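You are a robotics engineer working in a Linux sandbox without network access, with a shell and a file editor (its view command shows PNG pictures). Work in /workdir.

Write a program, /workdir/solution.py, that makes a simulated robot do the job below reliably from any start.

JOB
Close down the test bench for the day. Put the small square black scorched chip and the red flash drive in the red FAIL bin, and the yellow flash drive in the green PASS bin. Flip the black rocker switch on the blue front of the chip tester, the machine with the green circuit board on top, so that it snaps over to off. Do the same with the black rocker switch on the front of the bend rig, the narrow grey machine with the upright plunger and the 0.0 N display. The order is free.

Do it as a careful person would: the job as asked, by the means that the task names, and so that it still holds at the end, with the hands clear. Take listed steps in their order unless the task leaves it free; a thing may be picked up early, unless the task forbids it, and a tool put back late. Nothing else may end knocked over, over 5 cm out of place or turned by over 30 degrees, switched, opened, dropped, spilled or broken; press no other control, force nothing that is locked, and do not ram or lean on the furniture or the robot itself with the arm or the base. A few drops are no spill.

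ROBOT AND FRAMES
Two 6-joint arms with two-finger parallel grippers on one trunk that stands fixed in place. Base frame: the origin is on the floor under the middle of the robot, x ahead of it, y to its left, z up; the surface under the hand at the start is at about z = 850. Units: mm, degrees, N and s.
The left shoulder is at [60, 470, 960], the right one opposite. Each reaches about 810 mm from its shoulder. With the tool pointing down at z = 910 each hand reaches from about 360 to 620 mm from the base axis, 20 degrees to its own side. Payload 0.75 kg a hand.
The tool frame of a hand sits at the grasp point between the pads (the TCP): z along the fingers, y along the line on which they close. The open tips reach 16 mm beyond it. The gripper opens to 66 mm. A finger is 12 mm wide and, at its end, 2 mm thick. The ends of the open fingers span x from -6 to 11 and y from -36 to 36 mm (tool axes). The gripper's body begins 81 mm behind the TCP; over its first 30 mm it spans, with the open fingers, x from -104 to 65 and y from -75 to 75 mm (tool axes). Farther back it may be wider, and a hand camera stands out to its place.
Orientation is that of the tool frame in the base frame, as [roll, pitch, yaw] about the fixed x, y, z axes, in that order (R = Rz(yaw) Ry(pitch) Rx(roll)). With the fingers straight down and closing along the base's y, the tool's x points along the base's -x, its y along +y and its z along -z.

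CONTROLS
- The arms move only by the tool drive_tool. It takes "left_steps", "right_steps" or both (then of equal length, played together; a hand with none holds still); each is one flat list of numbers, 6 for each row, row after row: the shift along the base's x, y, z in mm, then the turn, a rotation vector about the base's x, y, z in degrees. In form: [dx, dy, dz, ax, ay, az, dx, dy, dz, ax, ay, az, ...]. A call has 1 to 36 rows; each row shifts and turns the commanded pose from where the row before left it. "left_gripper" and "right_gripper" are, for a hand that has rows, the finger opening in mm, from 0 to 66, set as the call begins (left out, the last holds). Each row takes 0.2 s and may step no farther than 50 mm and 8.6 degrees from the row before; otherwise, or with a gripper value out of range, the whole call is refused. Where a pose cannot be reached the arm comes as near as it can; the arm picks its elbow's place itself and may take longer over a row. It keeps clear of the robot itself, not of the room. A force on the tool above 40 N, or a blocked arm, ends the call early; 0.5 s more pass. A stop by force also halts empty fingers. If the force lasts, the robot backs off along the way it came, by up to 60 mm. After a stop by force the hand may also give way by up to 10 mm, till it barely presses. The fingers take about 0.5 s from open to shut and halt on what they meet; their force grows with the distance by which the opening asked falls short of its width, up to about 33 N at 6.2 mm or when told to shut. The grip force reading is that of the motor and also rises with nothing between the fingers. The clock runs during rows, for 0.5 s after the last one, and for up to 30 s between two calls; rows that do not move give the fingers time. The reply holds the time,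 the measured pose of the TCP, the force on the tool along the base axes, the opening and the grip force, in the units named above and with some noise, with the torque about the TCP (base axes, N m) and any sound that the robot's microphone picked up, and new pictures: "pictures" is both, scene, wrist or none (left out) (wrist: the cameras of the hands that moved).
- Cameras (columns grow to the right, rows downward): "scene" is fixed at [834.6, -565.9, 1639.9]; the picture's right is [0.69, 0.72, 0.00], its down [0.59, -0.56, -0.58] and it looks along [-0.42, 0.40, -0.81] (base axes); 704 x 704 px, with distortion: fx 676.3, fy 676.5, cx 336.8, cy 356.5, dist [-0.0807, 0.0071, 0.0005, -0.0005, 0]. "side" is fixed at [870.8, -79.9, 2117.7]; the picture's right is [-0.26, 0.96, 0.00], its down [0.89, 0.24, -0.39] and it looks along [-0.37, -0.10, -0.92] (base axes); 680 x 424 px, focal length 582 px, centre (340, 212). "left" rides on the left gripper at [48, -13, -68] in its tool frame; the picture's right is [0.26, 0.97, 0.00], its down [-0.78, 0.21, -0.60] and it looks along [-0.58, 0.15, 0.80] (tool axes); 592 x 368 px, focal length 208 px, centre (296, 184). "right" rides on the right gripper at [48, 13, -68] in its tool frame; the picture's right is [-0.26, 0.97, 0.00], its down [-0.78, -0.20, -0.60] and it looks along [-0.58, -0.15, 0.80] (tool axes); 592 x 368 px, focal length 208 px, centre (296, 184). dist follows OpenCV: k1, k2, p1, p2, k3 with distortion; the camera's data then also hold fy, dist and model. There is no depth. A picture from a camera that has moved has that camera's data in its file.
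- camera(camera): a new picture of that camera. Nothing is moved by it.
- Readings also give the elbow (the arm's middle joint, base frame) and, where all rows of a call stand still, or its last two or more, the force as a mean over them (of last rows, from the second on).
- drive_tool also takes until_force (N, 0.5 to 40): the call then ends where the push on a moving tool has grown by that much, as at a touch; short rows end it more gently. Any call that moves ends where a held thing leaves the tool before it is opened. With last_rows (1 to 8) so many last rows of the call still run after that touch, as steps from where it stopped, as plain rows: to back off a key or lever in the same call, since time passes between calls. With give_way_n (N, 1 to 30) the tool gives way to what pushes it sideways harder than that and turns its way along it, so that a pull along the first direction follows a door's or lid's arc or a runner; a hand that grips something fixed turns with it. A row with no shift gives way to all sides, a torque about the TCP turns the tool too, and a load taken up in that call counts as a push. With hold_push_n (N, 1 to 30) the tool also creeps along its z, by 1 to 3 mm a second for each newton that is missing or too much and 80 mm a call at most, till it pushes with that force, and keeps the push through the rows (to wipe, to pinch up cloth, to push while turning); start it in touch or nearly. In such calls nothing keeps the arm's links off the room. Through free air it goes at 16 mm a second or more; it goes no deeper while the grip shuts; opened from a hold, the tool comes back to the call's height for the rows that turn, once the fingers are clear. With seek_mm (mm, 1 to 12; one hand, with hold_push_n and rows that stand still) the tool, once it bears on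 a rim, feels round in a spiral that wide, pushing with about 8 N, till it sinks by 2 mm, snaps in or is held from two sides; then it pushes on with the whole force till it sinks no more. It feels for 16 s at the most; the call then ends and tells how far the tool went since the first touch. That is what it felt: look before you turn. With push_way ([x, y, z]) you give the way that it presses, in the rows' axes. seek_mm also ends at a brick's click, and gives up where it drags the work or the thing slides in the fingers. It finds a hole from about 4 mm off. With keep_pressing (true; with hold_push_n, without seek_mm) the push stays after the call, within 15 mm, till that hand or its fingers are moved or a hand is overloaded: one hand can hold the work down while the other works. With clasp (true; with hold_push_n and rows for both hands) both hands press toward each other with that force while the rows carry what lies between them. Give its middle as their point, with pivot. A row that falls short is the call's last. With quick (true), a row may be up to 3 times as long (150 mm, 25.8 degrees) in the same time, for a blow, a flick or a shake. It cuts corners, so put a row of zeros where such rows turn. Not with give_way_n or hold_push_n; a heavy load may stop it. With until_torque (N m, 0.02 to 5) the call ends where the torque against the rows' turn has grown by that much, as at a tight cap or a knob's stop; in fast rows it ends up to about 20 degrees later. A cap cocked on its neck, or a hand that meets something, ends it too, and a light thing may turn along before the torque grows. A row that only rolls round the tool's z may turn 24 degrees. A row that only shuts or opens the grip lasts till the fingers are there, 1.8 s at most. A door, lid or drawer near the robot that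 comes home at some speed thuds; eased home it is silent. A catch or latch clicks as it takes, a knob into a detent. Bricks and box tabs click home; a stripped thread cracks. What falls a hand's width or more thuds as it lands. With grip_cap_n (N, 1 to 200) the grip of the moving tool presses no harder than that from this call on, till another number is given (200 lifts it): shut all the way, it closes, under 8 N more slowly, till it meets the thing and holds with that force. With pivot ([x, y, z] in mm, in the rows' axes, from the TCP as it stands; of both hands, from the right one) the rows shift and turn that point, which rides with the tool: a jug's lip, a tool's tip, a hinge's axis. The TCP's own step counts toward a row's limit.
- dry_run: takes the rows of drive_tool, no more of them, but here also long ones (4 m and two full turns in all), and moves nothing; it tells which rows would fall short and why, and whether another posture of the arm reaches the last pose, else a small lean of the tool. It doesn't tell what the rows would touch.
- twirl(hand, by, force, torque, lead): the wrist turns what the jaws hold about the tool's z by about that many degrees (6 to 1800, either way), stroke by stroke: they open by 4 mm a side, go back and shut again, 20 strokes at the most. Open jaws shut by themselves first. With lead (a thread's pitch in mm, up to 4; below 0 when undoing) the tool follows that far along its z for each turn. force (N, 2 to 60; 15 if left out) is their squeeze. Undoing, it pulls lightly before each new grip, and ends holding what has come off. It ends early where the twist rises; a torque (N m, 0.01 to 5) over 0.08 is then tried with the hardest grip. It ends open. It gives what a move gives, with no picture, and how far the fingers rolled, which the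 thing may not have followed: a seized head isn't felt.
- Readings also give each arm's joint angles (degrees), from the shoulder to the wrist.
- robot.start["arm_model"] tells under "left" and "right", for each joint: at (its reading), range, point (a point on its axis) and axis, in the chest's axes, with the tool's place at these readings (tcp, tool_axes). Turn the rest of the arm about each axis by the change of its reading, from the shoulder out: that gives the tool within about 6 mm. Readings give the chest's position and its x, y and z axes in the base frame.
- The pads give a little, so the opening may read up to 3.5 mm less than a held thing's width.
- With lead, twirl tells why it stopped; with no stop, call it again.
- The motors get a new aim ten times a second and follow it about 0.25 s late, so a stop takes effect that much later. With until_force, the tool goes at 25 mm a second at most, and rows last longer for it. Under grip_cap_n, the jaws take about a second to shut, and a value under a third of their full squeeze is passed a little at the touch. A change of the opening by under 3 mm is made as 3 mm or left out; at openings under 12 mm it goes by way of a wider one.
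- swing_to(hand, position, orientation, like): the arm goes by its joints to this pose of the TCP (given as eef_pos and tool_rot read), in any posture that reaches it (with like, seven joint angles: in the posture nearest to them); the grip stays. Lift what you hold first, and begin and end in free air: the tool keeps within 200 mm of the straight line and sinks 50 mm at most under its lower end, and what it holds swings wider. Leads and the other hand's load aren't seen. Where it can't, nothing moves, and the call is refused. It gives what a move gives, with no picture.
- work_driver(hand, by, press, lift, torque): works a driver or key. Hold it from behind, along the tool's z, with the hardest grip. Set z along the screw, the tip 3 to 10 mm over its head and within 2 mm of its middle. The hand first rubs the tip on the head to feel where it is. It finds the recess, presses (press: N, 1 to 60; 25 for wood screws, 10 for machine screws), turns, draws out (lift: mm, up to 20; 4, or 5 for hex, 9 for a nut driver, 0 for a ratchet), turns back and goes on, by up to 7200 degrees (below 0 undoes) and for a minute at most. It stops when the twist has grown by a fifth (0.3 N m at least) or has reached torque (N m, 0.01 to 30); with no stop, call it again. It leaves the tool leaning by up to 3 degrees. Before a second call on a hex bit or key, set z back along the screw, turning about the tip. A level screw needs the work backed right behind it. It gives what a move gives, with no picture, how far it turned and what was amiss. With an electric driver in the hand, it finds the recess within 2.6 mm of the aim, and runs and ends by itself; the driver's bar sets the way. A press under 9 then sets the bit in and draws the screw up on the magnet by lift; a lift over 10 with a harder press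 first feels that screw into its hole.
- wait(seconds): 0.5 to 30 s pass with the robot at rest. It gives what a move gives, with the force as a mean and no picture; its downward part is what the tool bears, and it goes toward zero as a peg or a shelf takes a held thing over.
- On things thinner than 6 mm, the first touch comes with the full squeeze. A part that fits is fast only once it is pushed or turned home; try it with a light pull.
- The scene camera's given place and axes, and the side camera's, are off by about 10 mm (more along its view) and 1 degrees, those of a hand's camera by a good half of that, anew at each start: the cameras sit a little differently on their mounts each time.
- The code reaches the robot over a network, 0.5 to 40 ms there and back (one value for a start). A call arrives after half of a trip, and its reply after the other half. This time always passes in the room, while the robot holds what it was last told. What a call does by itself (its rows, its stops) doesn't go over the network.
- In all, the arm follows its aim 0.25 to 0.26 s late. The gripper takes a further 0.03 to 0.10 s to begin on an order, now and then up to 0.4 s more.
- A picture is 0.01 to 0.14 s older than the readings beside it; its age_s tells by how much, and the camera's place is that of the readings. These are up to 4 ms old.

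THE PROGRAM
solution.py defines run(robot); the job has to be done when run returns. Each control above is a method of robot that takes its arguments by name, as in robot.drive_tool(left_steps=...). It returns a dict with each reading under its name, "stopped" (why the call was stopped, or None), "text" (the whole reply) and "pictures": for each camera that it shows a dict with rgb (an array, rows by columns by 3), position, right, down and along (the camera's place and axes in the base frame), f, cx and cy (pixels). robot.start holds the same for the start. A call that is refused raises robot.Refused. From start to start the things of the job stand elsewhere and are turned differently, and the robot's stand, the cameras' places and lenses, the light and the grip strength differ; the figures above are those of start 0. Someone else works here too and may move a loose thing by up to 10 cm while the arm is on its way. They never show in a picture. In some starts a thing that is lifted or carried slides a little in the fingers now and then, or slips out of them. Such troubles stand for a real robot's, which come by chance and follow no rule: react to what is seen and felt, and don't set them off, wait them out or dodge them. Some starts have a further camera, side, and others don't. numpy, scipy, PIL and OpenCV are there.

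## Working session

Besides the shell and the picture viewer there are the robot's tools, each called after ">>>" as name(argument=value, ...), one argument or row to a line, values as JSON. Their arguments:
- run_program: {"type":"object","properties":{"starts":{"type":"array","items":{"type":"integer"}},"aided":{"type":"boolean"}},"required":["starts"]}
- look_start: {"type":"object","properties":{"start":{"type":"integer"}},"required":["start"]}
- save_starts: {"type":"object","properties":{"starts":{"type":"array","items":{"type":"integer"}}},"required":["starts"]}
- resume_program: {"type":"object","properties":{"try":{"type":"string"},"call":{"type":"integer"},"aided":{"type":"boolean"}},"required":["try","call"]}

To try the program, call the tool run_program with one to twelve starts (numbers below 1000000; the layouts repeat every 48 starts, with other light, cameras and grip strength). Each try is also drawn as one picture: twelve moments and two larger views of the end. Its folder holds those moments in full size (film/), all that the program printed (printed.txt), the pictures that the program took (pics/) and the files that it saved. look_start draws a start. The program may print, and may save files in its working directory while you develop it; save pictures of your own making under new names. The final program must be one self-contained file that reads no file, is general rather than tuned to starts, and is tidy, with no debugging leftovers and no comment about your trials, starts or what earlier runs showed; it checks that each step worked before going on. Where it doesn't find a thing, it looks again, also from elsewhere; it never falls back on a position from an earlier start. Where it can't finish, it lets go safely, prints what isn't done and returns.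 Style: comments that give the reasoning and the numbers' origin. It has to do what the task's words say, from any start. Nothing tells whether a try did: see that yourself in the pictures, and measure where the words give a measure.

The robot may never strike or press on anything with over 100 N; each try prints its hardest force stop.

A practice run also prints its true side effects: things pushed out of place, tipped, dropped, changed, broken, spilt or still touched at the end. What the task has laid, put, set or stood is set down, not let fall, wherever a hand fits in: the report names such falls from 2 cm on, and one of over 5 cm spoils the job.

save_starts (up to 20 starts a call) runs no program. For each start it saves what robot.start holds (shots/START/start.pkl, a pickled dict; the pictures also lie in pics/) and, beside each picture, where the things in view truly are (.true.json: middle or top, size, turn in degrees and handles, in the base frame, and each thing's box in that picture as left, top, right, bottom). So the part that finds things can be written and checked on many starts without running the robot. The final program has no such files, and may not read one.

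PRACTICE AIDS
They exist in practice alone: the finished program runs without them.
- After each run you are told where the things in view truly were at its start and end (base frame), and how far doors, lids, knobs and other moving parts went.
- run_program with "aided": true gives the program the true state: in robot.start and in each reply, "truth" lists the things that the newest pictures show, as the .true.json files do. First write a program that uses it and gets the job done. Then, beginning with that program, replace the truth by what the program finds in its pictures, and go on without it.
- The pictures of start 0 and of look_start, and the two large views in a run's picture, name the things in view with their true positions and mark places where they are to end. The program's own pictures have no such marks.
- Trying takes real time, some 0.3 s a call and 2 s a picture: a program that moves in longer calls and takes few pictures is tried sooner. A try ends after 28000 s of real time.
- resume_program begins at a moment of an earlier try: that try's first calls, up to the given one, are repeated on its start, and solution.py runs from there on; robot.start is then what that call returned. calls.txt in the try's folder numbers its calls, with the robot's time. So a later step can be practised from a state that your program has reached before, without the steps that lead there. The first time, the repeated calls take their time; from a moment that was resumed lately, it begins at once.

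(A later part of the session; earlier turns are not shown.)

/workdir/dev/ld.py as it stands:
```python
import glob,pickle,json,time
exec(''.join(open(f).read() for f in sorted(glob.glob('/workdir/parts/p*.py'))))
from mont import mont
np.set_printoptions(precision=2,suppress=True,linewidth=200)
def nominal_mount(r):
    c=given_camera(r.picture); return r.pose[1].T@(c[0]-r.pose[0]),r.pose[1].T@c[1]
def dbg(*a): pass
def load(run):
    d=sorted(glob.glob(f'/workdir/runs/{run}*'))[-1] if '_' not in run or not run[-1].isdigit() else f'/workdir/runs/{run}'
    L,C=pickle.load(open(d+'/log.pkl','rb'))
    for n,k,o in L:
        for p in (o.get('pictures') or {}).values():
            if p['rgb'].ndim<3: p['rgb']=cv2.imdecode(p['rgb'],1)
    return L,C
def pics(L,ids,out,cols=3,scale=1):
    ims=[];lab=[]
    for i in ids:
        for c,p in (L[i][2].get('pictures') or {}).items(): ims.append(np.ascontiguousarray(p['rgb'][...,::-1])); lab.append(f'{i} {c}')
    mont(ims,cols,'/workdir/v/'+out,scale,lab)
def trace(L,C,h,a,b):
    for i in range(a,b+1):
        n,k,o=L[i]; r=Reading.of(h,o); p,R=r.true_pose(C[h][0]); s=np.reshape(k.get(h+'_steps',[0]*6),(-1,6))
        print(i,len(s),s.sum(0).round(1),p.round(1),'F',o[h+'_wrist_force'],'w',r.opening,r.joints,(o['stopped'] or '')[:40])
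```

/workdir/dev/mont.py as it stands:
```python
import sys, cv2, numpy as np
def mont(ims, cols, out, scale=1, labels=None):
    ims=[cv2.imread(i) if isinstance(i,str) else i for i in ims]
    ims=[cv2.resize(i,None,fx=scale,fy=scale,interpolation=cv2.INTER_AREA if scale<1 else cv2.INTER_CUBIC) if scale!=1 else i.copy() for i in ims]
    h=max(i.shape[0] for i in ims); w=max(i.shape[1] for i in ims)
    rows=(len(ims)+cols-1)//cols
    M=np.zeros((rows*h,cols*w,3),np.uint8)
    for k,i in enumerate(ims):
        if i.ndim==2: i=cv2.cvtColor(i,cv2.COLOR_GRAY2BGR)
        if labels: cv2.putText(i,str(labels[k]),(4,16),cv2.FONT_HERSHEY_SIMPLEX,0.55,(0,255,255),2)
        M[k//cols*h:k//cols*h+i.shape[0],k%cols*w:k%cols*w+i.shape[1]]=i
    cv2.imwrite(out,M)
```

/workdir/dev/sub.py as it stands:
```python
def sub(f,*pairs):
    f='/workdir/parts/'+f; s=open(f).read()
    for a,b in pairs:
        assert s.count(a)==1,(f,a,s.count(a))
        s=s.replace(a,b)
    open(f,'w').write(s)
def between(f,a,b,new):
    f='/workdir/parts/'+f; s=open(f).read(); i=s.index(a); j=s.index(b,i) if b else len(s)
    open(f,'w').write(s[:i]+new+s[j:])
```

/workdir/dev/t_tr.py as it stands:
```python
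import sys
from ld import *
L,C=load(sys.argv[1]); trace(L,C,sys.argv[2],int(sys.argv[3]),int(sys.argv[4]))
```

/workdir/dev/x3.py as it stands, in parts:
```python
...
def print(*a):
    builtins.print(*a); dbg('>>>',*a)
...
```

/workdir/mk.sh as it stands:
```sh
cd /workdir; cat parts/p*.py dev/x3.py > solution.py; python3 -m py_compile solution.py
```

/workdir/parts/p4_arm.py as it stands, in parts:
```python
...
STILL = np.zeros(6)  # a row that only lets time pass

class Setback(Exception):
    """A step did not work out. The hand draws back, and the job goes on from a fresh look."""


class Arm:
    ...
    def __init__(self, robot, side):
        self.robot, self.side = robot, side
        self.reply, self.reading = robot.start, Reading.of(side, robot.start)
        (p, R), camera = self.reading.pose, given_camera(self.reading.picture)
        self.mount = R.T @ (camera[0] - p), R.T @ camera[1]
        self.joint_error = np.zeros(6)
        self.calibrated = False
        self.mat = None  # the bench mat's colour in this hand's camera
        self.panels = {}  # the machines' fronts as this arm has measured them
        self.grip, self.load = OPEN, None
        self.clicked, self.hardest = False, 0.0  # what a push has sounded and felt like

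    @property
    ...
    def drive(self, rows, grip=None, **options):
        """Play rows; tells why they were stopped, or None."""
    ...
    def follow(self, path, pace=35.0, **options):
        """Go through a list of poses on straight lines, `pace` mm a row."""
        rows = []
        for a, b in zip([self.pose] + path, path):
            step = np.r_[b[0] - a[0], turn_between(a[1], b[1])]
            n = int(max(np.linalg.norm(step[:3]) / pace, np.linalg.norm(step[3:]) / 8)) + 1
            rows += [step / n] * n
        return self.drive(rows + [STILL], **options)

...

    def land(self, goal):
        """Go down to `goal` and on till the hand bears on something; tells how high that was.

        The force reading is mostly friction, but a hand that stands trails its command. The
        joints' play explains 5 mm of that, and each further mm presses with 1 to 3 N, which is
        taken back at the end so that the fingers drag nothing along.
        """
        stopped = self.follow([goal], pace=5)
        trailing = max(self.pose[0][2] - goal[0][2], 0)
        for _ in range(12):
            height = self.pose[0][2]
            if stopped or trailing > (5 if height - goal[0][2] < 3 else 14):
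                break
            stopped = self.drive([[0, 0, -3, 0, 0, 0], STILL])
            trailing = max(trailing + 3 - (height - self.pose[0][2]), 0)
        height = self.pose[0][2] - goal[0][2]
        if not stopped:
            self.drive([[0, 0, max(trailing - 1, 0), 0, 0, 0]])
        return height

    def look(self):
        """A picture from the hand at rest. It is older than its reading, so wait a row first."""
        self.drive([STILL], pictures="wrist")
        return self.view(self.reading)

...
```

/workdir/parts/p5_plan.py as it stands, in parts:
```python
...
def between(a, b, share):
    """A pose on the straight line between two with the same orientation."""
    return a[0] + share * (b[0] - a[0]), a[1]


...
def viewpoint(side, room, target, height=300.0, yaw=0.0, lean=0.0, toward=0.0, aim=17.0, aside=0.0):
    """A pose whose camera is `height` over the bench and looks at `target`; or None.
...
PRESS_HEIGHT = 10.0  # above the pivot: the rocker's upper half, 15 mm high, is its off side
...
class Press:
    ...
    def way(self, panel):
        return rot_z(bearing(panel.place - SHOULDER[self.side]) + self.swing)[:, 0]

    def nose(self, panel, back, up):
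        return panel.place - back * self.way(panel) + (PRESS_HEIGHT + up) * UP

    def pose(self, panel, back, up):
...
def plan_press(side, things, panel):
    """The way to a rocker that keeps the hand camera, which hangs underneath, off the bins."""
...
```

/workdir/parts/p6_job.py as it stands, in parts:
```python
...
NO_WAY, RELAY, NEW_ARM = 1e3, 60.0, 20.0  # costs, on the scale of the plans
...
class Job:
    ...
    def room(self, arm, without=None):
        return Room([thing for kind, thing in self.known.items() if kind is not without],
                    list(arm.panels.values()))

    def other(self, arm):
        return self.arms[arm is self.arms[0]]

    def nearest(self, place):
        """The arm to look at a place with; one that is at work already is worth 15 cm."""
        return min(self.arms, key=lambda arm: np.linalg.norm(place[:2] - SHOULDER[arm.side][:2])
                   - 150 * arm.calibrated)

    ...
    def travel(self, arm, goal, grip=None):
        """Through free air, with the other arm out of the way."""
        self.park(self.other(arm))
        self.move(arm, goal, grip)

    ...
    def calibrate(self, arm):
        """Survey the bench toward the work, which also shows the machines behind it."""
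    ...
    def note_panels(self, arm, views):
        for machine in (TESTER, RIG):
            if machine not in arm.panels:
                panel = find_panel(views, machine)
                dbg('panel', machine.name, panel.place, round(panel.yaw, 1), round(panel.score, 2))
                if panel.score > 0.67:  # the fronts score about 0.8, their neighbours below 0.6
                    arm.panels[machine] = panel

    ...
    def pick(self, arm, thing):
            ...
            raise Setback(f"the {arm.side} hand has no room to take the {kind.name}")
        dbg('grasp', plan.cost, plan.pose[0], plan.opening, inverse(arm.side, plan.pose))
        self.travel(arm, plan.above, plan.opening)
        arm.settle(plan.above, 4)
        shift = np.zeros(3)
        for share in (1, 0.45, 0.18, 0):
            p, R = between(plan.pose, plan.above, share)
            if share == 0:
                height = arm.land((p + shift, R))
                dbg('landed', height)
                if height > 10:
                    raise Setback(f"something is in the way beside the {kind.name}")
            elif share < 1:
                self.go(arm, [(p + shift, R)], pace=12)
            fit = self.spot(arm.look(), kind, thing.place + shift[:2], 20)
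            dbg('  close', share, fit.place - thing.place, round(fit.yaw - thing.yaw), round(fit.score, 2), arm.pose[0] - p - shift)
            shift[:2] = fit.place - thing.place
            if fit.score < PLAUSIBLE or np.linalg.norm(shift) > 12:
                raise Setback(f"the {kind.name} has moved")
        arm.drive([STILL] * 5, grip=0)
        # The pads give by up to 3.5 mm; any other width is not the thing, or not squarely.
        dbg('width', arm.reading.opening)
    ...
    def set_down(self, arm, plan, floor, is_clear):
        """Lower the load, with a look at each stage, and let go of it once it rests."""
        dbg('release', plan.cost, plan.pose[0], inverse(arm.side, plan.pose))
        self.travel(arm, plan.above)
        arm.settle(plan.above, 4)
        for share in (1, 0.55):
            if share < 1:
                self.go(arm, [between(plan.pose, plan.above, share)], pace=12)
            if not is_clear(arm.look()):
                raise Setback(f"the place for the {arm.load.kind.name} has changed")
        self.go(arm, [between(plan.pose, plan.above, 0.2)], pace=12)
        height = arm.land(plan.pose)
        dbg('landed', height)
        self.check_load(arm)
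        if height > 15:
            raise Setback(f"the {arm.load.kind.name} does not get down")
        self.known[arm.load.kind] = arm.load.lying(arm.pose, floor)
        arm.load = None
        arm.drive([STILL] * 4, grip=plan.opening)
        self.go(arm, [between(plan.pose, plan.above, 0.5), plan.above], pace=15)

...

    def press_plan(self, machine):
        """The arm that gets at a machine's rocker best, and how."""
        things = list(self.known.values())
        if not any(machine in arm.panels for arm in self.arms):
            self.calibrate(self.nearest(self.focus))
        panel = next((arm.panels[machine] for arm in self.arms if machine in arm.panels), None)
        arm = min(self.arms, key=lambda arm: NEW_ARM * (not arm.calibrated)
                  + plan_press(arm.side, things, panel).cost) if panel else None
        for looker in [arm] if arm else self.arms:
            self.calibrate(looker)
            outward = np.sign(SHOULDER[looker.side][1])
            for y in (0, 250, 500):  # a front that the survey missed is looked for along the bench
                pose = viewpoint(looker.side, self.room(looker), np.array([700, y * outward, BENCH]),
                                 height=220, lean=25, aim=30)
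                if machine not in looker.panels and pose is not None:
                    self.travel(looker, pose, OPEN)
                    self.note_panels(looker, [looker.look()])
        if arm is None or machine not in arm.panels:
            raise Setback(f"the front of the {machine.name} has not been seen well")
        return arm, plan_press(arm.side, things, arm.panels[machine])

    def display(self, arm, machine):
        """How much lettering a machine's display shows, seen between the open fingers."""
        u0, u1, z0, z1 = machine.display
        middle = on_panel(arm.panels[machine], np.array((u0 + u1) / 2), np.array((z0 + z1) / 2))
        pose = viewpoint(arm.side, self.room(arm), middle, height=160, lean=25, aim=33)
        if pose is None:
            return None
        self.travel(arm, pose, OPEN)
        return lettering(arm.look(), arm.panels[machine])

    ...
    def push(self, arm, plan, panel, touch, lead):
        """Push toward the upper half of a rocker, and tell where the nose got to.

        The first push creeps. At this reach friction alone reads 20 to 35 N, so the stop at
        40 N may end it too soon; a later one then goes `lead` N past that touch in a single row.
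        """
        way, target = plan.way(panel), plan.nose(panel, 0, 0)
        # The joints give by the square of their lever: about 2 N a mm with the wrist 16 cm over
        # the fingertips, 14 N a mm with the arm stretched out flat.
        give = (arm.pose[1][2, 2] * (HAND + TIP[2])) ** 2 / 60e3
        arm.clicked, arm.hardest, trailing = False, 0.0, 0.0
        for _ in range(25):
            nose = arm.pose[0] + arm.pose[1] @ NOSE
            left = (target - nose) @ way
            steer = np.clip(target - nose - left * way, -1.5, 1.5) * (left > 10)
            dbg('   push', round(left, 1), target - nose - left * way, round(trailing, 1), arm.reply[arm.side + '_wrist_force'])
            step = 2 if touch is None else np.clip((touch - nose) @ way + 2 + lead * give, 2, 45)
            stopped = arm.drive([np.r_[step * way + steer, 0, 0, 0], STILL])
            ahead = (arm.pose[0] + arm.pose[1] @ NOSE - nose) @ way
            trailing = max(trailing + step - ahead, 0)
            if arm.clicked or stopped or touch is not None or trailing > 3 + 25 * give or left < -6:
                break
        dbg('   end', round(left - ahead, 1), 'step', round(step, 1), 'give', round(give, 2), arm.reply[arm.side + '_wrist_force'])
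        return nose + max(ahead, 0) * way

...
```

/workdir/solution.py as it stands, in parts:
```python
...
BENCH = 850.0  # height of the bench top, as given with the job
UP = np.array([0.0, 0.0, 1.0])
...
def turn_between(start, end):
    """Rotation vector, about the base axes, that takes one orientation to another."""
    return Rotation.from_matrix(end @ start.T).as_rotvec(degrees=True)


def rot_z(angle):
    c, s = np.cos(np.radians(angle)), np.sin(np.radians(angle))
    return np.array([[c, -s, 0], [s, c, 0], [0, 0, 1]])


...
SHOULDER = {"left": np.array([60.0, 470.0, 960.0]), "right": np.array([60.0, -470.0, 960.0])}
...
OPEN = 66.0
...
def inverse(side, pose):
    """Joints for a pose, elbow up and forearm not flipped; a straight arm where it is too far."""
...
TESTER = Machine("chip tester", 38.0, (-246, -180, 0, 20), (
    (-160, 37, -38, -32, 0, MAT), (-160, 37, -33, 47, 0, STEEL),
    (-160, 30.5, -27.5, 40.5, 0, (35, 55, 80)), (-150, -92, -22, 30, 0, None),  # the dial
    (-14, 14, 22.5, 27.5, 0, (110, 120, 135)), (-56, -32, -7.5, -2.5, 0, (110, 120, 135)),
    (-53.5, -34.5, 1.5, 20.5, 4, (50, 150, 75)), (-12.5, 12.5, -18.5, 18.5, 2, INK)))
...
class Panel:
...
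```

```bash
cd /workdir && grep -v "   see\|locate" runs/009_start6/dbg.txt | cut -c1-190
```

```text
4 choice right 64.89692658436029 (np.float64(9.633841737110197), 1000.0)
20 cal right 8 [ 47.7  17.1 -76.1] [-0.   0.1  0.4  1.5  1.9 -2.3] 389
20 panel chip tester [766.6 -73.8 885.3] 4.5 0.86
20 panel bend rig [ 781.1 -305.6  883. ] 5.5 0.84
24 grasp 58.751154173949814 [ 582.  -173.4  867.5] 59.0 [30.8 46.  56.5 -4.  62.9 15.1]
26   close 1 [-0.8  0.8] 1 0.87 [-0.7 -1.4 -2.9]
28   close 0.45 [-1.   1.5] 1 0.82 [0.2 1.7 5.3]
30   close 0.18 [-2.8  1.2] 1 0.78 [-1.6  1.8 -1.2]
35 landed -3.107728956652977
36   close 0 [-2.5  1. ] -5 0.7 [-0.1 -0.1 -3. ]
37 width 26.0
39 release 9.842709861204769 [ 388.9 -330.8  870.1] [ 18.7   7.1 120.6  10.5  46.2 -55.8]
51 landed -2.3773418161522386
56 choice left 147.69712029741638 (1000.0, np.float64(126.46352796254823))
56 choice right 0.5293228412334723 (np.float64(66.33697768178656), 1000.0)
60 grasp 0.3963227245750545 [ 363.4 -153.2  866. ] 43.0 [46.2 23.9 95.   0.  61.2 -4.8]
62   close 1 [-1.2  0.6] -1 0.9 [-0.  -0.2  3.5]
64   close 0.45 [-21.2 -19.4] -51 0.0 [-0.6 -0.3  1.4]
64 >>> Setback: the red flash drive has moved.
64 choice left 146.7196488891239 (1000.0, np.float64(126.28046646237486))
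64 choice right 0.3963227245750545 (np.float64(67.28436072037523), 1000.0)
70 grasp 0.5815981681194895 [ 396.1 -206.2  866. ] 43.0 [38.1 22.  98.   0.  60.  -3.9]
73   close 1 [-0.6  0.3] 0 0.9 [ 0.4 -0.7 -1.6]
75   close 0.45 [-1.   0.5] 0 0.89 [ 1.  -0.9  3.4]
77   close 0.18 [-1.   0.2] 0 0.88 [ 0.1 -0.7  0.2]
82 landed -2.688690021293155
83   close 0 [-1.7  0.1] 0 0.84 [-0.9  0.  -2.6]
84 width 17.8
86 release 81.33540300600006 [ 352.9 -320.2  875.6] [  18.1    6.2  121.4   18.3   55.  -105.7]
98 landed -7.108906634585537
102 choice right 29.91875951327901 (np.float64(56.97362857801394), np.float64(95.558091444051))
106 grasp 11.298926195940533 [ 534.9 -190.1  866. ] 43.0 [ 30.5  46.   55.5   0.   78.5 -41.5]
108   close 1 [-1.5  1.2] 1 0.9 [-1.7 -0.7 -0.1]
110   close 0.45 [-1.9  0.8] 1 0.9 [ 0.8 -2.7 -0.2]
112   close 0.18 [-2.2  0.8] 1 0.88 [ 0.6 -0.1  4.5]
117 landed -3.3510606053979473
118   close 0 [-2.6  0.7] 0 0.8 [-0.5 -0.3 -3.3]
119 width 17.8
121 release 56.1544477275099 [371.   66.1 875.1] [ 58.7  51.3  45.    4.   69.2 -15.4]
131 landed -2.54768139954615
138 press Press(side='right', lean=74, swing=0, cost=np.float64(86.84481538246887)) 810.0865559850644 0
141    refine [-1.4  0.3  0.1] 0.84 [-0.5 -0.4 -2.3]
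143    refine [-0.5 -0.3  0.1] 0.84 [ 1.4 -1.2 -0.8]
145    stage (30, 5) [ 0.6 -2.2 -0.7] [29.3 60.9 39.  -2.5 15.9  3. ]
146    stage (18, 0) [ 1.   0.4 -2.9] [29.4 65.5 34.1 -2.7 12.1  3.6]
146    push 17.0 [-0.1  0.2  3.1] 0.0 [-26.8, -16.5, 4.2]
147    push 13.7 [ 0.1 -0.2 -0.5] 0 [-30.8, -19.4, 1.6]
148    push 11.8 [ 0.3 -0.5 -0.3] 0.1 [-30.1, -18.5, 3.3]
149 !!! stopped in row 2 (right hand): the force on the tool passed its limit at 40 N (the readings are from after the stop); the commanded pose is now the measured one None
149    end 9.2 step 2 give 0.13 [12.4, 7.7, 1.0]
152 display 0.16802191734313965 0.17592844367027283 False
152 press Press(side='right', lean=74, swing=0, cost=np.float64(86.84481538246887)) 810.0865559850644 8
155    refine [-1.7 -0.   0.4] 0.84 [-0.8 -0.5 -1.4]
157    refine [-0.   0.3 -0.3] 0.83 [2.5 1.1 1. ]
159    stage (30, 5) [ 1.  -3.  -2.4] [29.2 61.2 38.5 -2.9 16.4  3.8]
160    stage (18, 0) [ 1.9 -1.8 -0.4] [29.3 64.9 35.2 -2.9 10.8  3.6]
160    push 17.2 [-1.3  2.3  0.4] 0.0 [-27.1, -16.8, 4.1]
161 !!! stopped in row 2 (right hand): the force on the tool passed its limit at 40 N (the readings are from after the stop); the commanded pose is now the measured one None
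161    end 8.0 step 10.7 give 0.12 [-4.3, -2.3, -0.6]
164 display 0.16802191734313965 0.17248080670833588 False
164 press Press(side='right', lean=74, swing=0, cost=np.float64(86.84481538246887)) 810.0865559850644 16
167    refine [-1.4  0.5  0.2] 0.84 [ 0.1  1.7 -0.9]
169    refine [-0.  -0.4  0. ] 0.84 [-0.6 -1.  -1.3]
171    stage (30, 5) [ 1.1 -2.9 -2.8] [29.2 61.3 38.3 -3.1 16.4  3.8]
172    stage (18, 0) [ 0.9 -0.8 -0.9] [29.2 65.  34.9 -1.1 11.1  1.8]
172    push 17.6 [-0.5  1.   0.9] 0.0 [-26.6, -15.9, 4.4]
173 !!! stopped in row 2 (right hand): the force on the tool passed its limit at 40 N (the readings are from after the stop); the commanded pose is now the measured one None
173    end 7.2 step 13.4 give 0.12 [18.0, 8.4, 0.7]
176 display 0.16802191734313965 0.17150303721427917 False
176 press Press(side='right', lean=74, swing=0, cost=np.float64(86.84481538246887)) 810.0865559850644 24
179    refine [-1.5  0.4  0.2] 0.84 [1.2 2.7 0. ]
181    refine [-0.2 -0.2 -0.1] 0.84 [-0.3 -0.8 -0.1]
183    stage (30, 5) [ 0.5 -1.3 -2.8] [29.3 61.3 38.7 -2.5 15.9  3.3]
184    stage (18, 0) [ 1.2 -1.5  0.5] [29.3 64.9 34.8 -3.5 11.5  4.3]
184    push 17.7 [-1.   1.8 -0.4] 0.0 [-22.8, -13.7, 3.9]
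185 !!! stopped in row 2 (right hand): the force on the tool passed its limit at 40 N (the readings are from after the stop); the commanded pose is now the measured one click
185    end 7.4 step 15.6 give 0.12 [22.9, 14.5, -0.1]
188 display 0.16802191734313965 0.1785401999950409 True
188 press Press(side='right', lean=74, swing=0, cost=np.float64(86.84481538246887)) 810.0865559850644 32
191    refine [-1.8  0.2  0.4] 0.84 [-0.6 -0.5 -0.6]
193    refine [ 0.2 -0.  -0.4] 0.84 [-0.3 -0.  -2.9]
195    stage (30, 5) [-0.2 -0.9 -1.7] [29.3 61.3 38.4 -1.7 16.4  2.4]
196    stage (18, 0) [ 2.5 -2.1  0.7] [29.3 65.1 34.6 -4.5 11.2  5.1]
196    push 16.8 [-1.6  2.8 -0.8] 0.0 [-17.9, -12.7, 5.0]
197 !!! stopped in row 2 (right hand): the force on the tool passed its limit at 40 N (the readings are from after the stop); the commanded pose is now the measured one click
197    end 8.0 step 15.5 give 0.12 [19.4, 13.0, -0.2]
200 display 0.16802191734313965 0.019669052213430405 True
202 press Press(side='right', lean=74, swing=0, cost=np.float64(4.590823890112709)) 739.6033731733111 0
205    refine [ 0.2 -0.8 -1.3] 0.91 [-3.1 -0.5  7.4]
207    refine [-0.8 -0.  -0. ] 0.9 [ 1.7 -1.2  0.3]
209    stage (30, 5) [-1.7  0.2 -1.2] [12.8 45.8 61.  -0.8 22.2  1.5]
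210    stage (18, 0) [ 0.7 -1.1  0.3] [12.7 49.1 56.2 -2.  22.6  2.8]
210    push 17.6 [-0.3  1.3 -0.4] 0.0 [-24.5, -6.9, 1.5]
211    push 14.4 [-0.4  1.6 -0.3] 0 [-23.5, -6.7, 1.0]
212    push 12.3 [-0.1  0.3  0.4] 0 [-25.3, -7.7, 0.0]
213    push 10.6 [ 0.2 -0.8  0.6] 0.3 [-26.9, -6.9, 0.5]
214    push 8.3 [ 0.2 -1.1 -0.2] 0 [-28.8, -6.2, -0.6]
215    push 7.1 [ 0.2 -0.7 -0.4] 0.8 [-31.3, -7.6, 1.2]
216 !!! None click
216    end 4.2 step 2 give 0.32 [-29.1, -6.7, 0.5]
219 display 0.3889026343822479 0.0047032833099365234 True
224 >>> The bench is closed down.
224 clock 343.2 cpu 44.686022157
```

```bash
cd /workdir/dev && python3 t_tr.py 009_start6 right 183 187; python3 t_tr.py 009_start6 right 195 199;  python3 t_tr.py 009_start6 right 146 150; python3 t_tr.py 009_start6 right 160 162; python3 t_tr.py 009_start6 right 172 174; cat > t_x.py <<'E'
from ld import *
L,C=load('009_start6')
for i in (185,186,197): print(L[i][2]['text'][:900]); print(L[i][1]); print()
pics(L,[152,176,188,200],'a.png',2)
E
python3 t_x.py
```

```text
183 4 [ 14.6   8.9 -12.3   2.7  -4.9   0.1] [725.7 -97.3 902.6] F [-27.1, -15.2, 3.2] w 0.0 [29.3 61.3 38.7 -2.5 15.9  3.3] 
184 3 [ 9.7  7.1 -3.5  2.4 -4.1  0.3] [736.6 -91.7 899.6] F [-22.8, -13.7, 3.9] w 0.0 [29.3 64.9 34.8 -3.5 11.5  4.3] 
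185 2 [12.6  9.2 -0.4  0.   0.   0. ] [745.5 -86.9 913.1] F [22.9, 14.5, -0.1] w 0.0 [29.3 68.5 26.  -3.  14.9  3.7] stopped in row 2 (right hand): the force
186 10 [-70.3 -38.2  58.9  -6.3  11.6   0.4] [ 675.5 -122.5  969. ] F [24.6, 13.1, -1.3] w 0.0 [29.4 43.2 56.4 -1.  23.7  1.7] 
187 6 [-146.6   66.2   19.7   -8.4   11.7   11.8] [528.5 -58.2 997.3] F [18.2, 15.2, 0.6] w 66.0 [41.2 29.  68.8 -0.8 39.5  1.3] 
195 4 [ 15.    7.9 -11.2   2.6  -4.8  -0.2] [725.1 -96.7 903.5] F [-26.3, -16.1, 3.1] w 0.0 [29.3 61.3 38.4 -1.7 16.4  2.4] 
196 3 [10.4  6.6 -4.5  2.5 -4.3  0.1] [738.  -92.2 899.7] F [-17.9, -12.7, 5.0] w 0.0 [29.3 65.1 34.6 -4.5 11.2  5.1] 
197 2 [12.   9.1 -0.8  0.   0.   0. ] [745.3 -87.2 910.9] F [19.4, 13.0, -0.2] w 0.0 [29.3 68.6 26.2 -3.4 14.9  4. ] stopped in row 2 (right hand): the force
198 10 [-70.1 -37.8  61.1  -6.1  11.4   0.4] [ 675.5 -121.9  964.3] F [24.7, 14.7, -2.8] w 0.0 [29.4 43.5 56.5 -0.8 23.4  1.7] 
199 6 [-146.6   65.6   24.4   -8.5   11.5   11.8] [529.2 -59.7 999.7] F [18.5, 14.2, 0.5] w 66.0 [41.  28.8 68.7 -0.8 39.8  0.9] 
146 3 [ 9.6  7.9 -5.6  2.5 -3.9  0.2] [736.1 -90.  896.2] F [-26.8, -16.5, 4.2] w 0.0 [29.4 65.5 34.1 -2.7 12.1  3.6] 
147 2 [1.6 1.1 1.5 0.  0.  0. ] [738.8 -88.1 899.7] F [-30.8, -19.4, 1.6] w 0.0 [29.4 66.5 31.6 -2.1 13.   3.1] 
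148 2 [ 1.8  0.8 -0.5  0.   0.   0. ] [740.3 -86.9 899.5] F [-30.1, -18.5, 3.3] w 0.0 [29.4 67.6 29.5 -1.8 14.   2.8] 
149 2 [ 2.   0.5 -0.3  0.   0.   0. ] [741.1 -83.  904.7] F [12.4, 7.7, 1.0] w 0.0 [29.6 68.6 26.6 -1.8 15.6  2.6] stopped in row 2 (right hand): the force
150 11 [-66.  -42.   67.3  -5.8  10.2  -0.1] [ 675.8 -124.7  957.4] F [24.6, 15.5, -1.9] w 0.0 [29.2 43.7 57.5 -0.3 22.4  1.3] 
160 3 [ 9.2  8.7 -3.9  2.5 -4.4  0.6] [737.2 -91.9 898.7] F [-27.1, -16.8, 4.1] w 0.0 [29.3 64.9 35.2 -2.9 10.8  3.6] 
161 2 [8.1 6.8 0.4 0.  0.  0. ] [743.1 -83.9 910.6] F [-4.3, -2.3, -0.6] w 0.0 [29.6 68.4 26.5 -2.7 14.7  3.2] stopped in row 2 (right hand): the force
162 10 [-68.  -41.2  61.4  -6.1  11.4  -0.1] [ 675.  -124.2  960.1] F [24.4, 14.5, -2.2] w 0.0 [29.2 43.4 57.4 -0.3 22.7  1.3] 
172 3 [ 9.1  8.7 -3.4  2.6 -4.2  0.5] [736.5 -91.1 898.3] F [-26.6, -15.9, 4.4] w 0.0 [29.2 65.  34.9 -1.1 11.1  1.8] 
173 2 [11.1  7.5  0.9  0.   0.   0. ] [745.3 -85.8 918.9] F [18.0, 8.4, 0.7] w 0.0 [29.2 68.4 25.3 -1.1 15.6  1.6] stopped in row 2 (right hand): the force
174 10 [-70.2 -39.3  53.2  -6.5  11.7  -0.2] [ 674.9 -124.5  961.7] F [20.5, 11.8, -3.5] w 0.0 [29.3 43.3 57.4 -1.4 22.9  2.2] 
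clock: 284.5
left_eef_pos: [352.4, 470.9, 1064.6]
left_tool_rot: [-179.0, -0.7, -179.8]
left_wrist_force: [0.4, 0.0, 0.9]
left_wrist_torque: [-0.11, -0.17, 0.01]
left_grip_width: 66.0
left_finger_force: 0.0
left_joint angles: [-0.8, -12.2, 0.0, 102.5, 1.0, 90.5, -0.6]
left_elbow: [55.1, 470.0, 1265.9]
right_eef_pos: [748.8, -86.4, 924.2]
right_tool_rot: [178.4, 70.6, -153.2]
right_wrist_force: [22.9, 14.5, -0.1]
right_wrist_torque: [-0.17, 0.37, -0.01]
right_grip_width: 0.0
right_finger_force: 0.1
right_joint angles: [29.3, 68.5, 0.0, 26.0, -3.0, 14.9, 3.7]
right_elbow: [322.1, -323.0, 1014.1]
right hand out of reach, approached as far as the arm can: row 1 (row 1: joint 2 at its end (1 is at the shoulder); short by 7.0 mm and 0.0 degrees)
right joints allow a turn about the tool's z of: [170.0, -180.0]
chest position: [-0.1, 0.0, 960.0]
chest axes: [[1.0, 0.0, 0.0001], [0.0, 1.0, 0.0], 
{'right_steps': [12.609483370234855, 9.15677787686872, -0.43183336701702046, 0.0, 0.0, 0.0, 0.0, 0.0, 0.0, 0.0, 0.0, 0.0]}

clock: 287.0
left_eef_pos: [352.4, 470.9, 1064.6]
left_tool_rot: [-179.0, -0.7, -179.8]
left_wrist_force: [-0.7, -0.7, -0.6]
left_wrist_torque: [-0.07, -0.11, -0.03]
left_grip_width: 66.0
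left_finger_force: 0.1
left_joint angles: [-0.8, -12.2, 0.0, 102.5, 1.0, 90.5, -0.6]
left_elbow: [55.1, 470.0, 1265.9]
right_eef_pos: [680.9, -122.0, 979.0]
right_tool_rot: [179.1, 56.8, -152.2]
right_wrist_force: [24.6, 13.1, -1.3]
right_wrist_torque: [0.26, -0.32, 0.0]
right_grip_width: 0.0
right_finger_force: 0.0
right_joint angles: [29.4, 43.2, 0.0, 56.4, -1.0, 23.7, 1.7]
right_elbow: [276.8, -347.9, 1138.0]
right joints allow a turn about the tool's z of: [170.0, -170.0]
chest position: [-0.0, 0.0, 960.0]
chest axes: [[1.0, 0.0, 0.0], [0.0, 1.0, 0.0], [0.0, 0.0, 1.0]]
stops so far: 4, the hardest at 40 N
{'right_gripper': 0.0, 'right_steps': [-5.8147938478466585, -3.260769380297996, 8.333333333333334, 0.0, 0.0, 0.0, -5.8147938478466585, -3.260769380297996, 8.333333333333334, 0.0, 0.0, 0.0, -5.8147938478466585, -3.260769380297996, 8.333333333333334, 0.0, 0.0, 0.0, -8.817331122628312, -4.734330700721962, 5.6568610492178095, -1.0476563774591736, 1.9277157573939476, 0.05868072012697275, -8.817331122628312, -4.734330700721962, 5.6568610492178095, -1.0476563774591736, 1.9277157573939476, 0.05868072012697275, -8.817331122628312, -4.734330700721962, 5.6568610492178095, -1.0476563774591736, 1.9277157573939476, 0.05868072012697275, -8.817331122628312, -4.734330700721962, 5.6568610492178095, -1.0476563774591736, 1.9277157573939476, 0.05868072012697275, -8.817331122628312, -4.734330700721962, 5.6568610492178095, -1.0476563774591736, 1.9277157573939476, 0.05868072012697275, -8.817331122628312, -4.734330700721962, 5.6568610492178095, -1.0476563774591736, 1.9277157573939476, 0.05868072012697275, 0.0, 0.0, 0.0, 0.0, 0.0, 0.0]}

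clock: 301.4
left_eef_pos: [352.3, 470.9, 1064.6]
left_tool_rot: [-179.0, -0.7, -179.8]
left_wrist_force: [-1.1, 1.0, 0.5]
left_wrist_torque: [-0.08, -0.16, 0.01]
left_grip_width: 66.0
left_finger_force: 0.1
left_joint angles: [-0.8, -12.2, 0.0, 102.5, 1.0, 90.5, -0.6]
left_elbow: [55.1, 470.0, 1265.9]
right_eef_pos: [748.6, -86.7, 922.0]
right_tool_rot: [178.7, 70.4, -153.0]
right_wrist_force: [19.4, 13.0, -0.2]
right_wrist_torque: [-0.26, 0.32, -0.02]
right_grip_width: 0.0
right_finger_force: 0.0
right_joint angles: [29.3, 68.6, 0.0, 26.2, -3.4, 14.9, 4.0]
right_elbow: [322.1, -323.2, 1014.0]
right hand out of reach, approached as far as the arm can: row 1 (row 1: joint 2 at its end (1 is at the shoulder); short by 7.0 mm and 0.0 degrees)
right joints allow a turn about the tool's z of: [170.0, -180.0]
chest position: [-0.0, 0.0, 960.0]
chest axes: [[1.0, 0.0, 0.0], [0.0, 1.0, 0.0], [0
{'right_steps': [12.005393909335387, 9.095124794854133, -0.813995795836604, 0.0, 0.0, 0.0, 0.0, 0.0, 0.0, 0.0, 0.0, 0.0]}
```

View /workdir/v/a.png

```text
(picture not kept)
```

```bash
cd /workdir/dev && cat > e1.py <<'E'
from sub import *
sub('p4_arm.py',
('''class Setback(Exception):''','''def rows_between(a, b, pace):
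    """Equal rows from one pose to another, none longer than `pace` mm or 8 degrees."""
    step = np.r_[b[0] - a[0], turn_between(a[1], b[1])]
    n = int(max(np.linalg.norm(step[:3]) / pace, np.linalg.norm(step[3:]) / 8)) + 1
    return [step / n] * n


class Setback(Exception):'''),
('''        rows = []
        for a, b in zip([self.pose] + path, path):
            step = np.r_[b[0] - a[0], turn_between(a[1], b[1])]
            n = int(max(np.linalg.norm(step[:3]) / pace, np.linalg.norm(step[3:]) / 8)) + 1
            rows += [step / n] * n
''','''        rows = [row for a, b in zip([self.pose] + path, path) for row in rows_between(a, b, pace)]
'''),
('''    def land(self, goal):
        """Go down to `goal` and on till the hand bears on something; tells how high that was.
''','''    def land(self, goal, touch):
        """Go down to `goal`, with `touch` on till the hand bears; tells how high it ended.
'''),
('''            if stopped or trailing > (5 if height - goal[0][2] < 3 else 14):
                break
''','''            down = height - goal[0][2] < 3
            if stopped or trailing > (5 if down else 14) or down and not touch:
                break
'''),
('''        if not stopped:
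            self.drive([[0, 0, max(trailing - 1, 0), 0, 0, 0]])
''','''        if trailing > 3 and not stopped:
            self.drive([[0, 0, trailing - 1, 0, 0, 0]])
'''),
('''        self.grip, self.load = OPEN, None
''','''        self.grip, self.load = OPEN, None
        self.ground = 0.0  # how much higher than expected the fingers last met the bench
'''))
sub('p6_job.py',
("height = arm.land((p + shift, R))","height = arm.land((p + shift, R), touch=True)"),
('''                    raise Setback(f"something is in the way beside the {kind.name}")
''','''                    raise Setback(f"something is in the way beside the {kind.name}")
                arm.ground = height
'''),
('''        """Lower the load, with a look at each stage, and let go of it once it rests."""''',
'''        """Lower the load, with a look at each stage, and let go of it just short of touching:
        rubber fingertips that bear on the floor of a light bin drag it along as they open."""'''),
("        height = arm.land(plan.pose)\n","        height = arm.land((plan.pose[0] + (arm.ground + 4) * UP, plan.pose[1]), touch=False)\n"),
('''            stopped = arm.drive([np.r_[step * way + steer, 0, 0, 0], STILL])
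''','''            here, (p, R) = (plan.pose(panel, left - trailing - s, 0) for s in (0, step))
            stopped = arm.drive(rows_between(here, (p + steer, R), 48) + [STILL])
'''))
between('p6_job.py','    def press_plan(','    def display(','''    def find_front(self, arm, machine):
        """A machine's front as one arm measures it; if its survey missed it, it looks again."""
        self.calibrate(arm)
        outward, views = np.sign(SHOULDER[arm.side][1]), []
        for y in (0, 200, 400, 600):
            pose = viewpoint(arm.side, self.room(arm), np.array([700, y * outward, BENCH]),
                             height=220, lean=25, aim=30)
            if machine not in arm.panels and pose is not None:
                self.travel(arm, pose, OPEN)
                views.append(arm.look())
                self.note_panels(arm, views[-2:])
        return arm.panels.get(machine)

    def press_plan(self, machine):
        """The arm that gets at a machine's rocker best, and how."""
        things = list(self.known.values())
        arm = next((arm for arm in self.arms if machine in arm.panels), self.nearest(self.focus))
        panel = self.find_front(arm, machine) or self.find_front(self.other(arm), machine)
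        if panel:
            arm = min(self.arms, key=lambda arm: plan_press(arm.side, things, panel).cost
                      + NEW_ARM * (not arm.calibrated))
            panel = self.find_front(arm, machine)
        if not panel:
            raise Setback(f"the front of the {machine.name} has not been seen well")
        return arm, plan_press(arm.side, things, panel)

''')
sub('p5_plan.py',
('''        return panel.place - back * self.way(panel) + (PRESS_HEIGHT + up) * UP
''','''        """At the very end of its reach, the arm aims 5 mm toward the rocker's nearer edge."""
        away, along = panel.place - SHOULDER[self.side], rot_z(panel.yaw)[:, 1]
        aside = np.interp(np.hypot(*away[:2]), (785, 800), (0, 5)) * np.sign(away @ along)
        return panel.place - aside * along - back * self.way(panel) + (PRESS_HEIGHT + up) * UP
'''))
E
python3 e1.py && cd .. && sh mk.sh && python3 -c "import ast;ast.parse(open('solution.py').read())" && python3 - <<'E'
import json
t=json.load(open('/workdir/shots/6/pics/000_scene.true.json')) if False else None
import glob
f=glob.glob('/workdir/shots/6/**/*scene*.true.json',recursive=True)[0]
t=json.load(open(f))
for x in (t if isinstance(t,list) else t.get('things',t)): print(str(x)[:330])
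E
```

```text
{'name': 'chip tester power switch', 'centre': [768.0, -81.0, 888.0], 'handles': [[768.0, -81.0, 876.0]], 'moves': 'turns', 'axis': [0.07, -1.0, 0.0], 'pivot': [770.0, -81.0, 888.0], 'now': 7.0, 'shut_open': [-7.0, 7.0], 'box': [182, 537, 197, 561]}
{'name': 'bend rig power switch', 'centre': [786.0, -314.0, 883.0], 'handles': [[786.0, -314.0, 871.0]], 'moves': 'turns', 'axis': [0.07, -1.0, 0.0], 'pivot': [787.0, -313.0, 883.0], 'now': 7.0, 'shut_open': [-7.0, 7.0], 'box': [99, 408, 113, 432]}
{'name': 'flash drive', 'centre': [365.0, -166.0, 855.0], 'size': [58.0, 19.0, 10.0], 'yaw': -130.0, 'tilt': 0, 'foot_top_z': [850.0, 859.0], 'box': [401, 349, 415, 384]}
{'name': 'fail bin', 'centre': [395.0, -338.0, 875.0], 'size': [110.0, 160.0, 50.0], 'yaw': 74.0, 'tilt': 0, 'foot_top_z': [850.0, 900.0], 'box': [271, 249, 389, 341]}
{'name': 'flash drive', 'centre': [544.0, -192.0, 855.0], 'size': [58.0, 19.0, 10.0], 'yaw': 73.0, 'tilt': 0, 'foot_top_z': [850.0, 859.0], 'box': [289, 392, 309, 429]}
{'name': 'pass bin', 'centre': [396.0, 49.0, 875.0], 'size': [110.0, 160.0, 50.0], 'yaw': -114.0, 'tilt': 0, 'foot_top_z': [850.0, 900.0], 'box': [419, 426, 566, 536]}
{'name': 'scorched chip', 'centre': [588.0, -179.0, 852.0], 'size': [27.0, 27.0, 3.0], 'yaw': 132.0, 'tilt': 0, 'foot_top_z': [850.0, 853.0], 'box': [266, 423, 290, 444]}
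{'name': 'test board', 'centre': [618.0, -291.0, 852.0], 'size': [132.0, 77.0, 4.0], 'yaw': -83.0, 'tilt': 0, 'foot_top_z': [850.0, 853.0], 'box': [177, 347, 271, 433]}
{'name': 'flash module', 'centre': [608.0, -437.0, 851.0], 'size': [80.0, 22.0, 3.0], 'yaw': -81.0, 'tilt': 0, 'foot_top_z': [850.0, 853.0], 'box': [167, 304, 206, 340]}
{'name': 'flash module', 'centre': [663.0, -428.0, 851.0], 'size': [80.0, 22.0, 3.0], 'yaw': -92.0, 'tilt': 0, 'foot_top_z': [850.0, 853.0], 'box': [142, 320, 174, 361]}
{'name': 'memory card', 'centre': [621.0, -536.0, 852.0], 'size': [43.0, 36.0, 4.0], 'yaw': -76.0, 'tilt': 0, 'foot_top_z': [850.0, 853.0], 'box': [137, 273, 170, 299]}
{'name': 'chip tester test dial', 'centre': [754.0, 28.0, 894.0], 'handles': [[752.0, 28.0, 894.0]], 'moves': 'turns', 'axis': [1.0, 0.07, 0.0], 'pivot': [766.0, 29.0, 894.0], 'now': -30.0, 'shut_open': [-30.0, 30.0], 'box': [228, 605, 256, 635]}
{'name': 'test board', 'centre': [723.0, -288.0, 852.0], 'size': [132.0, 77.0, 4.0], 'yaw': -90.0, 'tilt': 0, 'foot_top_z': [850.0, 853.0], 'box': [117, 379, 205, 472]}
{'name': 'log book', 'centre': [669.0, 286.0, 874.0], 'size': [152.0, 210.0, 16.0], 'yaw': -84.0, 'tilt': 0, 'foot_top_z': [866.0, 882.0], 'box': [377, 657, 526, 735]}
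{'name': 'chip tester start button', 'centre': [767.0, -37.0, 899.0], 'handles': [[764.0, -38.0, 899.0]], 'moves': 'slides', 'axis': [1.0, 0.07, 0.0], 'now': -0.0, 'shut_open': [0.0, 2.0], 'box': [199, 569, 212, 584]}
{'name': 'log book', 'centre': [668.0, 286.0, 858.0], 'size': [152.0, 210.0, 16.0], 'yaw': -83.0, 'tilt': 0, 'foot_top_z': [850.0, 866.0]}
```

```bash
cd /workdir && grep -n "rows_between\|find_front\|arm.ground" solution.py | head -20 && python3 - <<'E'
import re,json,glob
# paddle width from the true box in the pictures is too coarse; just check the build runs its planners
exec(open('/workdir/dev/ld.py').read().replace('from mont import mont','')) 
p=Panel(TESTER,np.array([766.6,-73.8,885.3]),4.5,1); pl=plan_press('right',[],p); print(pl)
for b in (30,18,12,8,4,0,-6):
    q=pl.pose(p,b,0); print(b,q[0],inverse('right',q))
E
```

```text
702:def rows_between(a, b, pace):
755:        rows = [row for a, b in zip([self.pose] + path, path) for row in rows_between(a, b, pace)]
1323:                arm.ground = height
1353:        height = arm.land((plan.pose[0] + (arm.ground + 4) * UP, plan.pose[1]), touch=False)
1428:    def find_front(self, arm, machine):
1445:        panel = self.find_front(arm, machine) or self.find_front(self.other(arm), machine)
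1449:            panel = self.find_front(arm, machine)
1497:            stopped = arm.drive(rows_between(here, (p + steer, R), 48) + [STILL])
Press(side='right', lean=74, swing=0, cost=np.float64(82.5315961598111))
30 [ 727.31 -101.03  900.3 ] [28.84 61.54 39.03  1.26 17.93 -1.41]
18 [737.48 -95.33 899.07] [28.84 64.69 35.7   1.71 13.62 -1.84]
12 [742.56 -92.48 898.23] [28.84 66.42 34.27  2.28 10.32 -2.4 ]
8 [745.97 -90.57 897.67] [28.84 67.81 32.85  2.85  8.35 -2.96]
4 [749.41 -88.65 897.25] [28.84 69.55 30.39  3.15  7.58 -3.25]
0 [752.86 -86.71 896.83] [28.85 71.59 27.3   3.36  7.12 -3.46]
-6 [758.09 -83.78 896.83] [28.85 79.44 11.44  1.58 15.13 -1.64]
```

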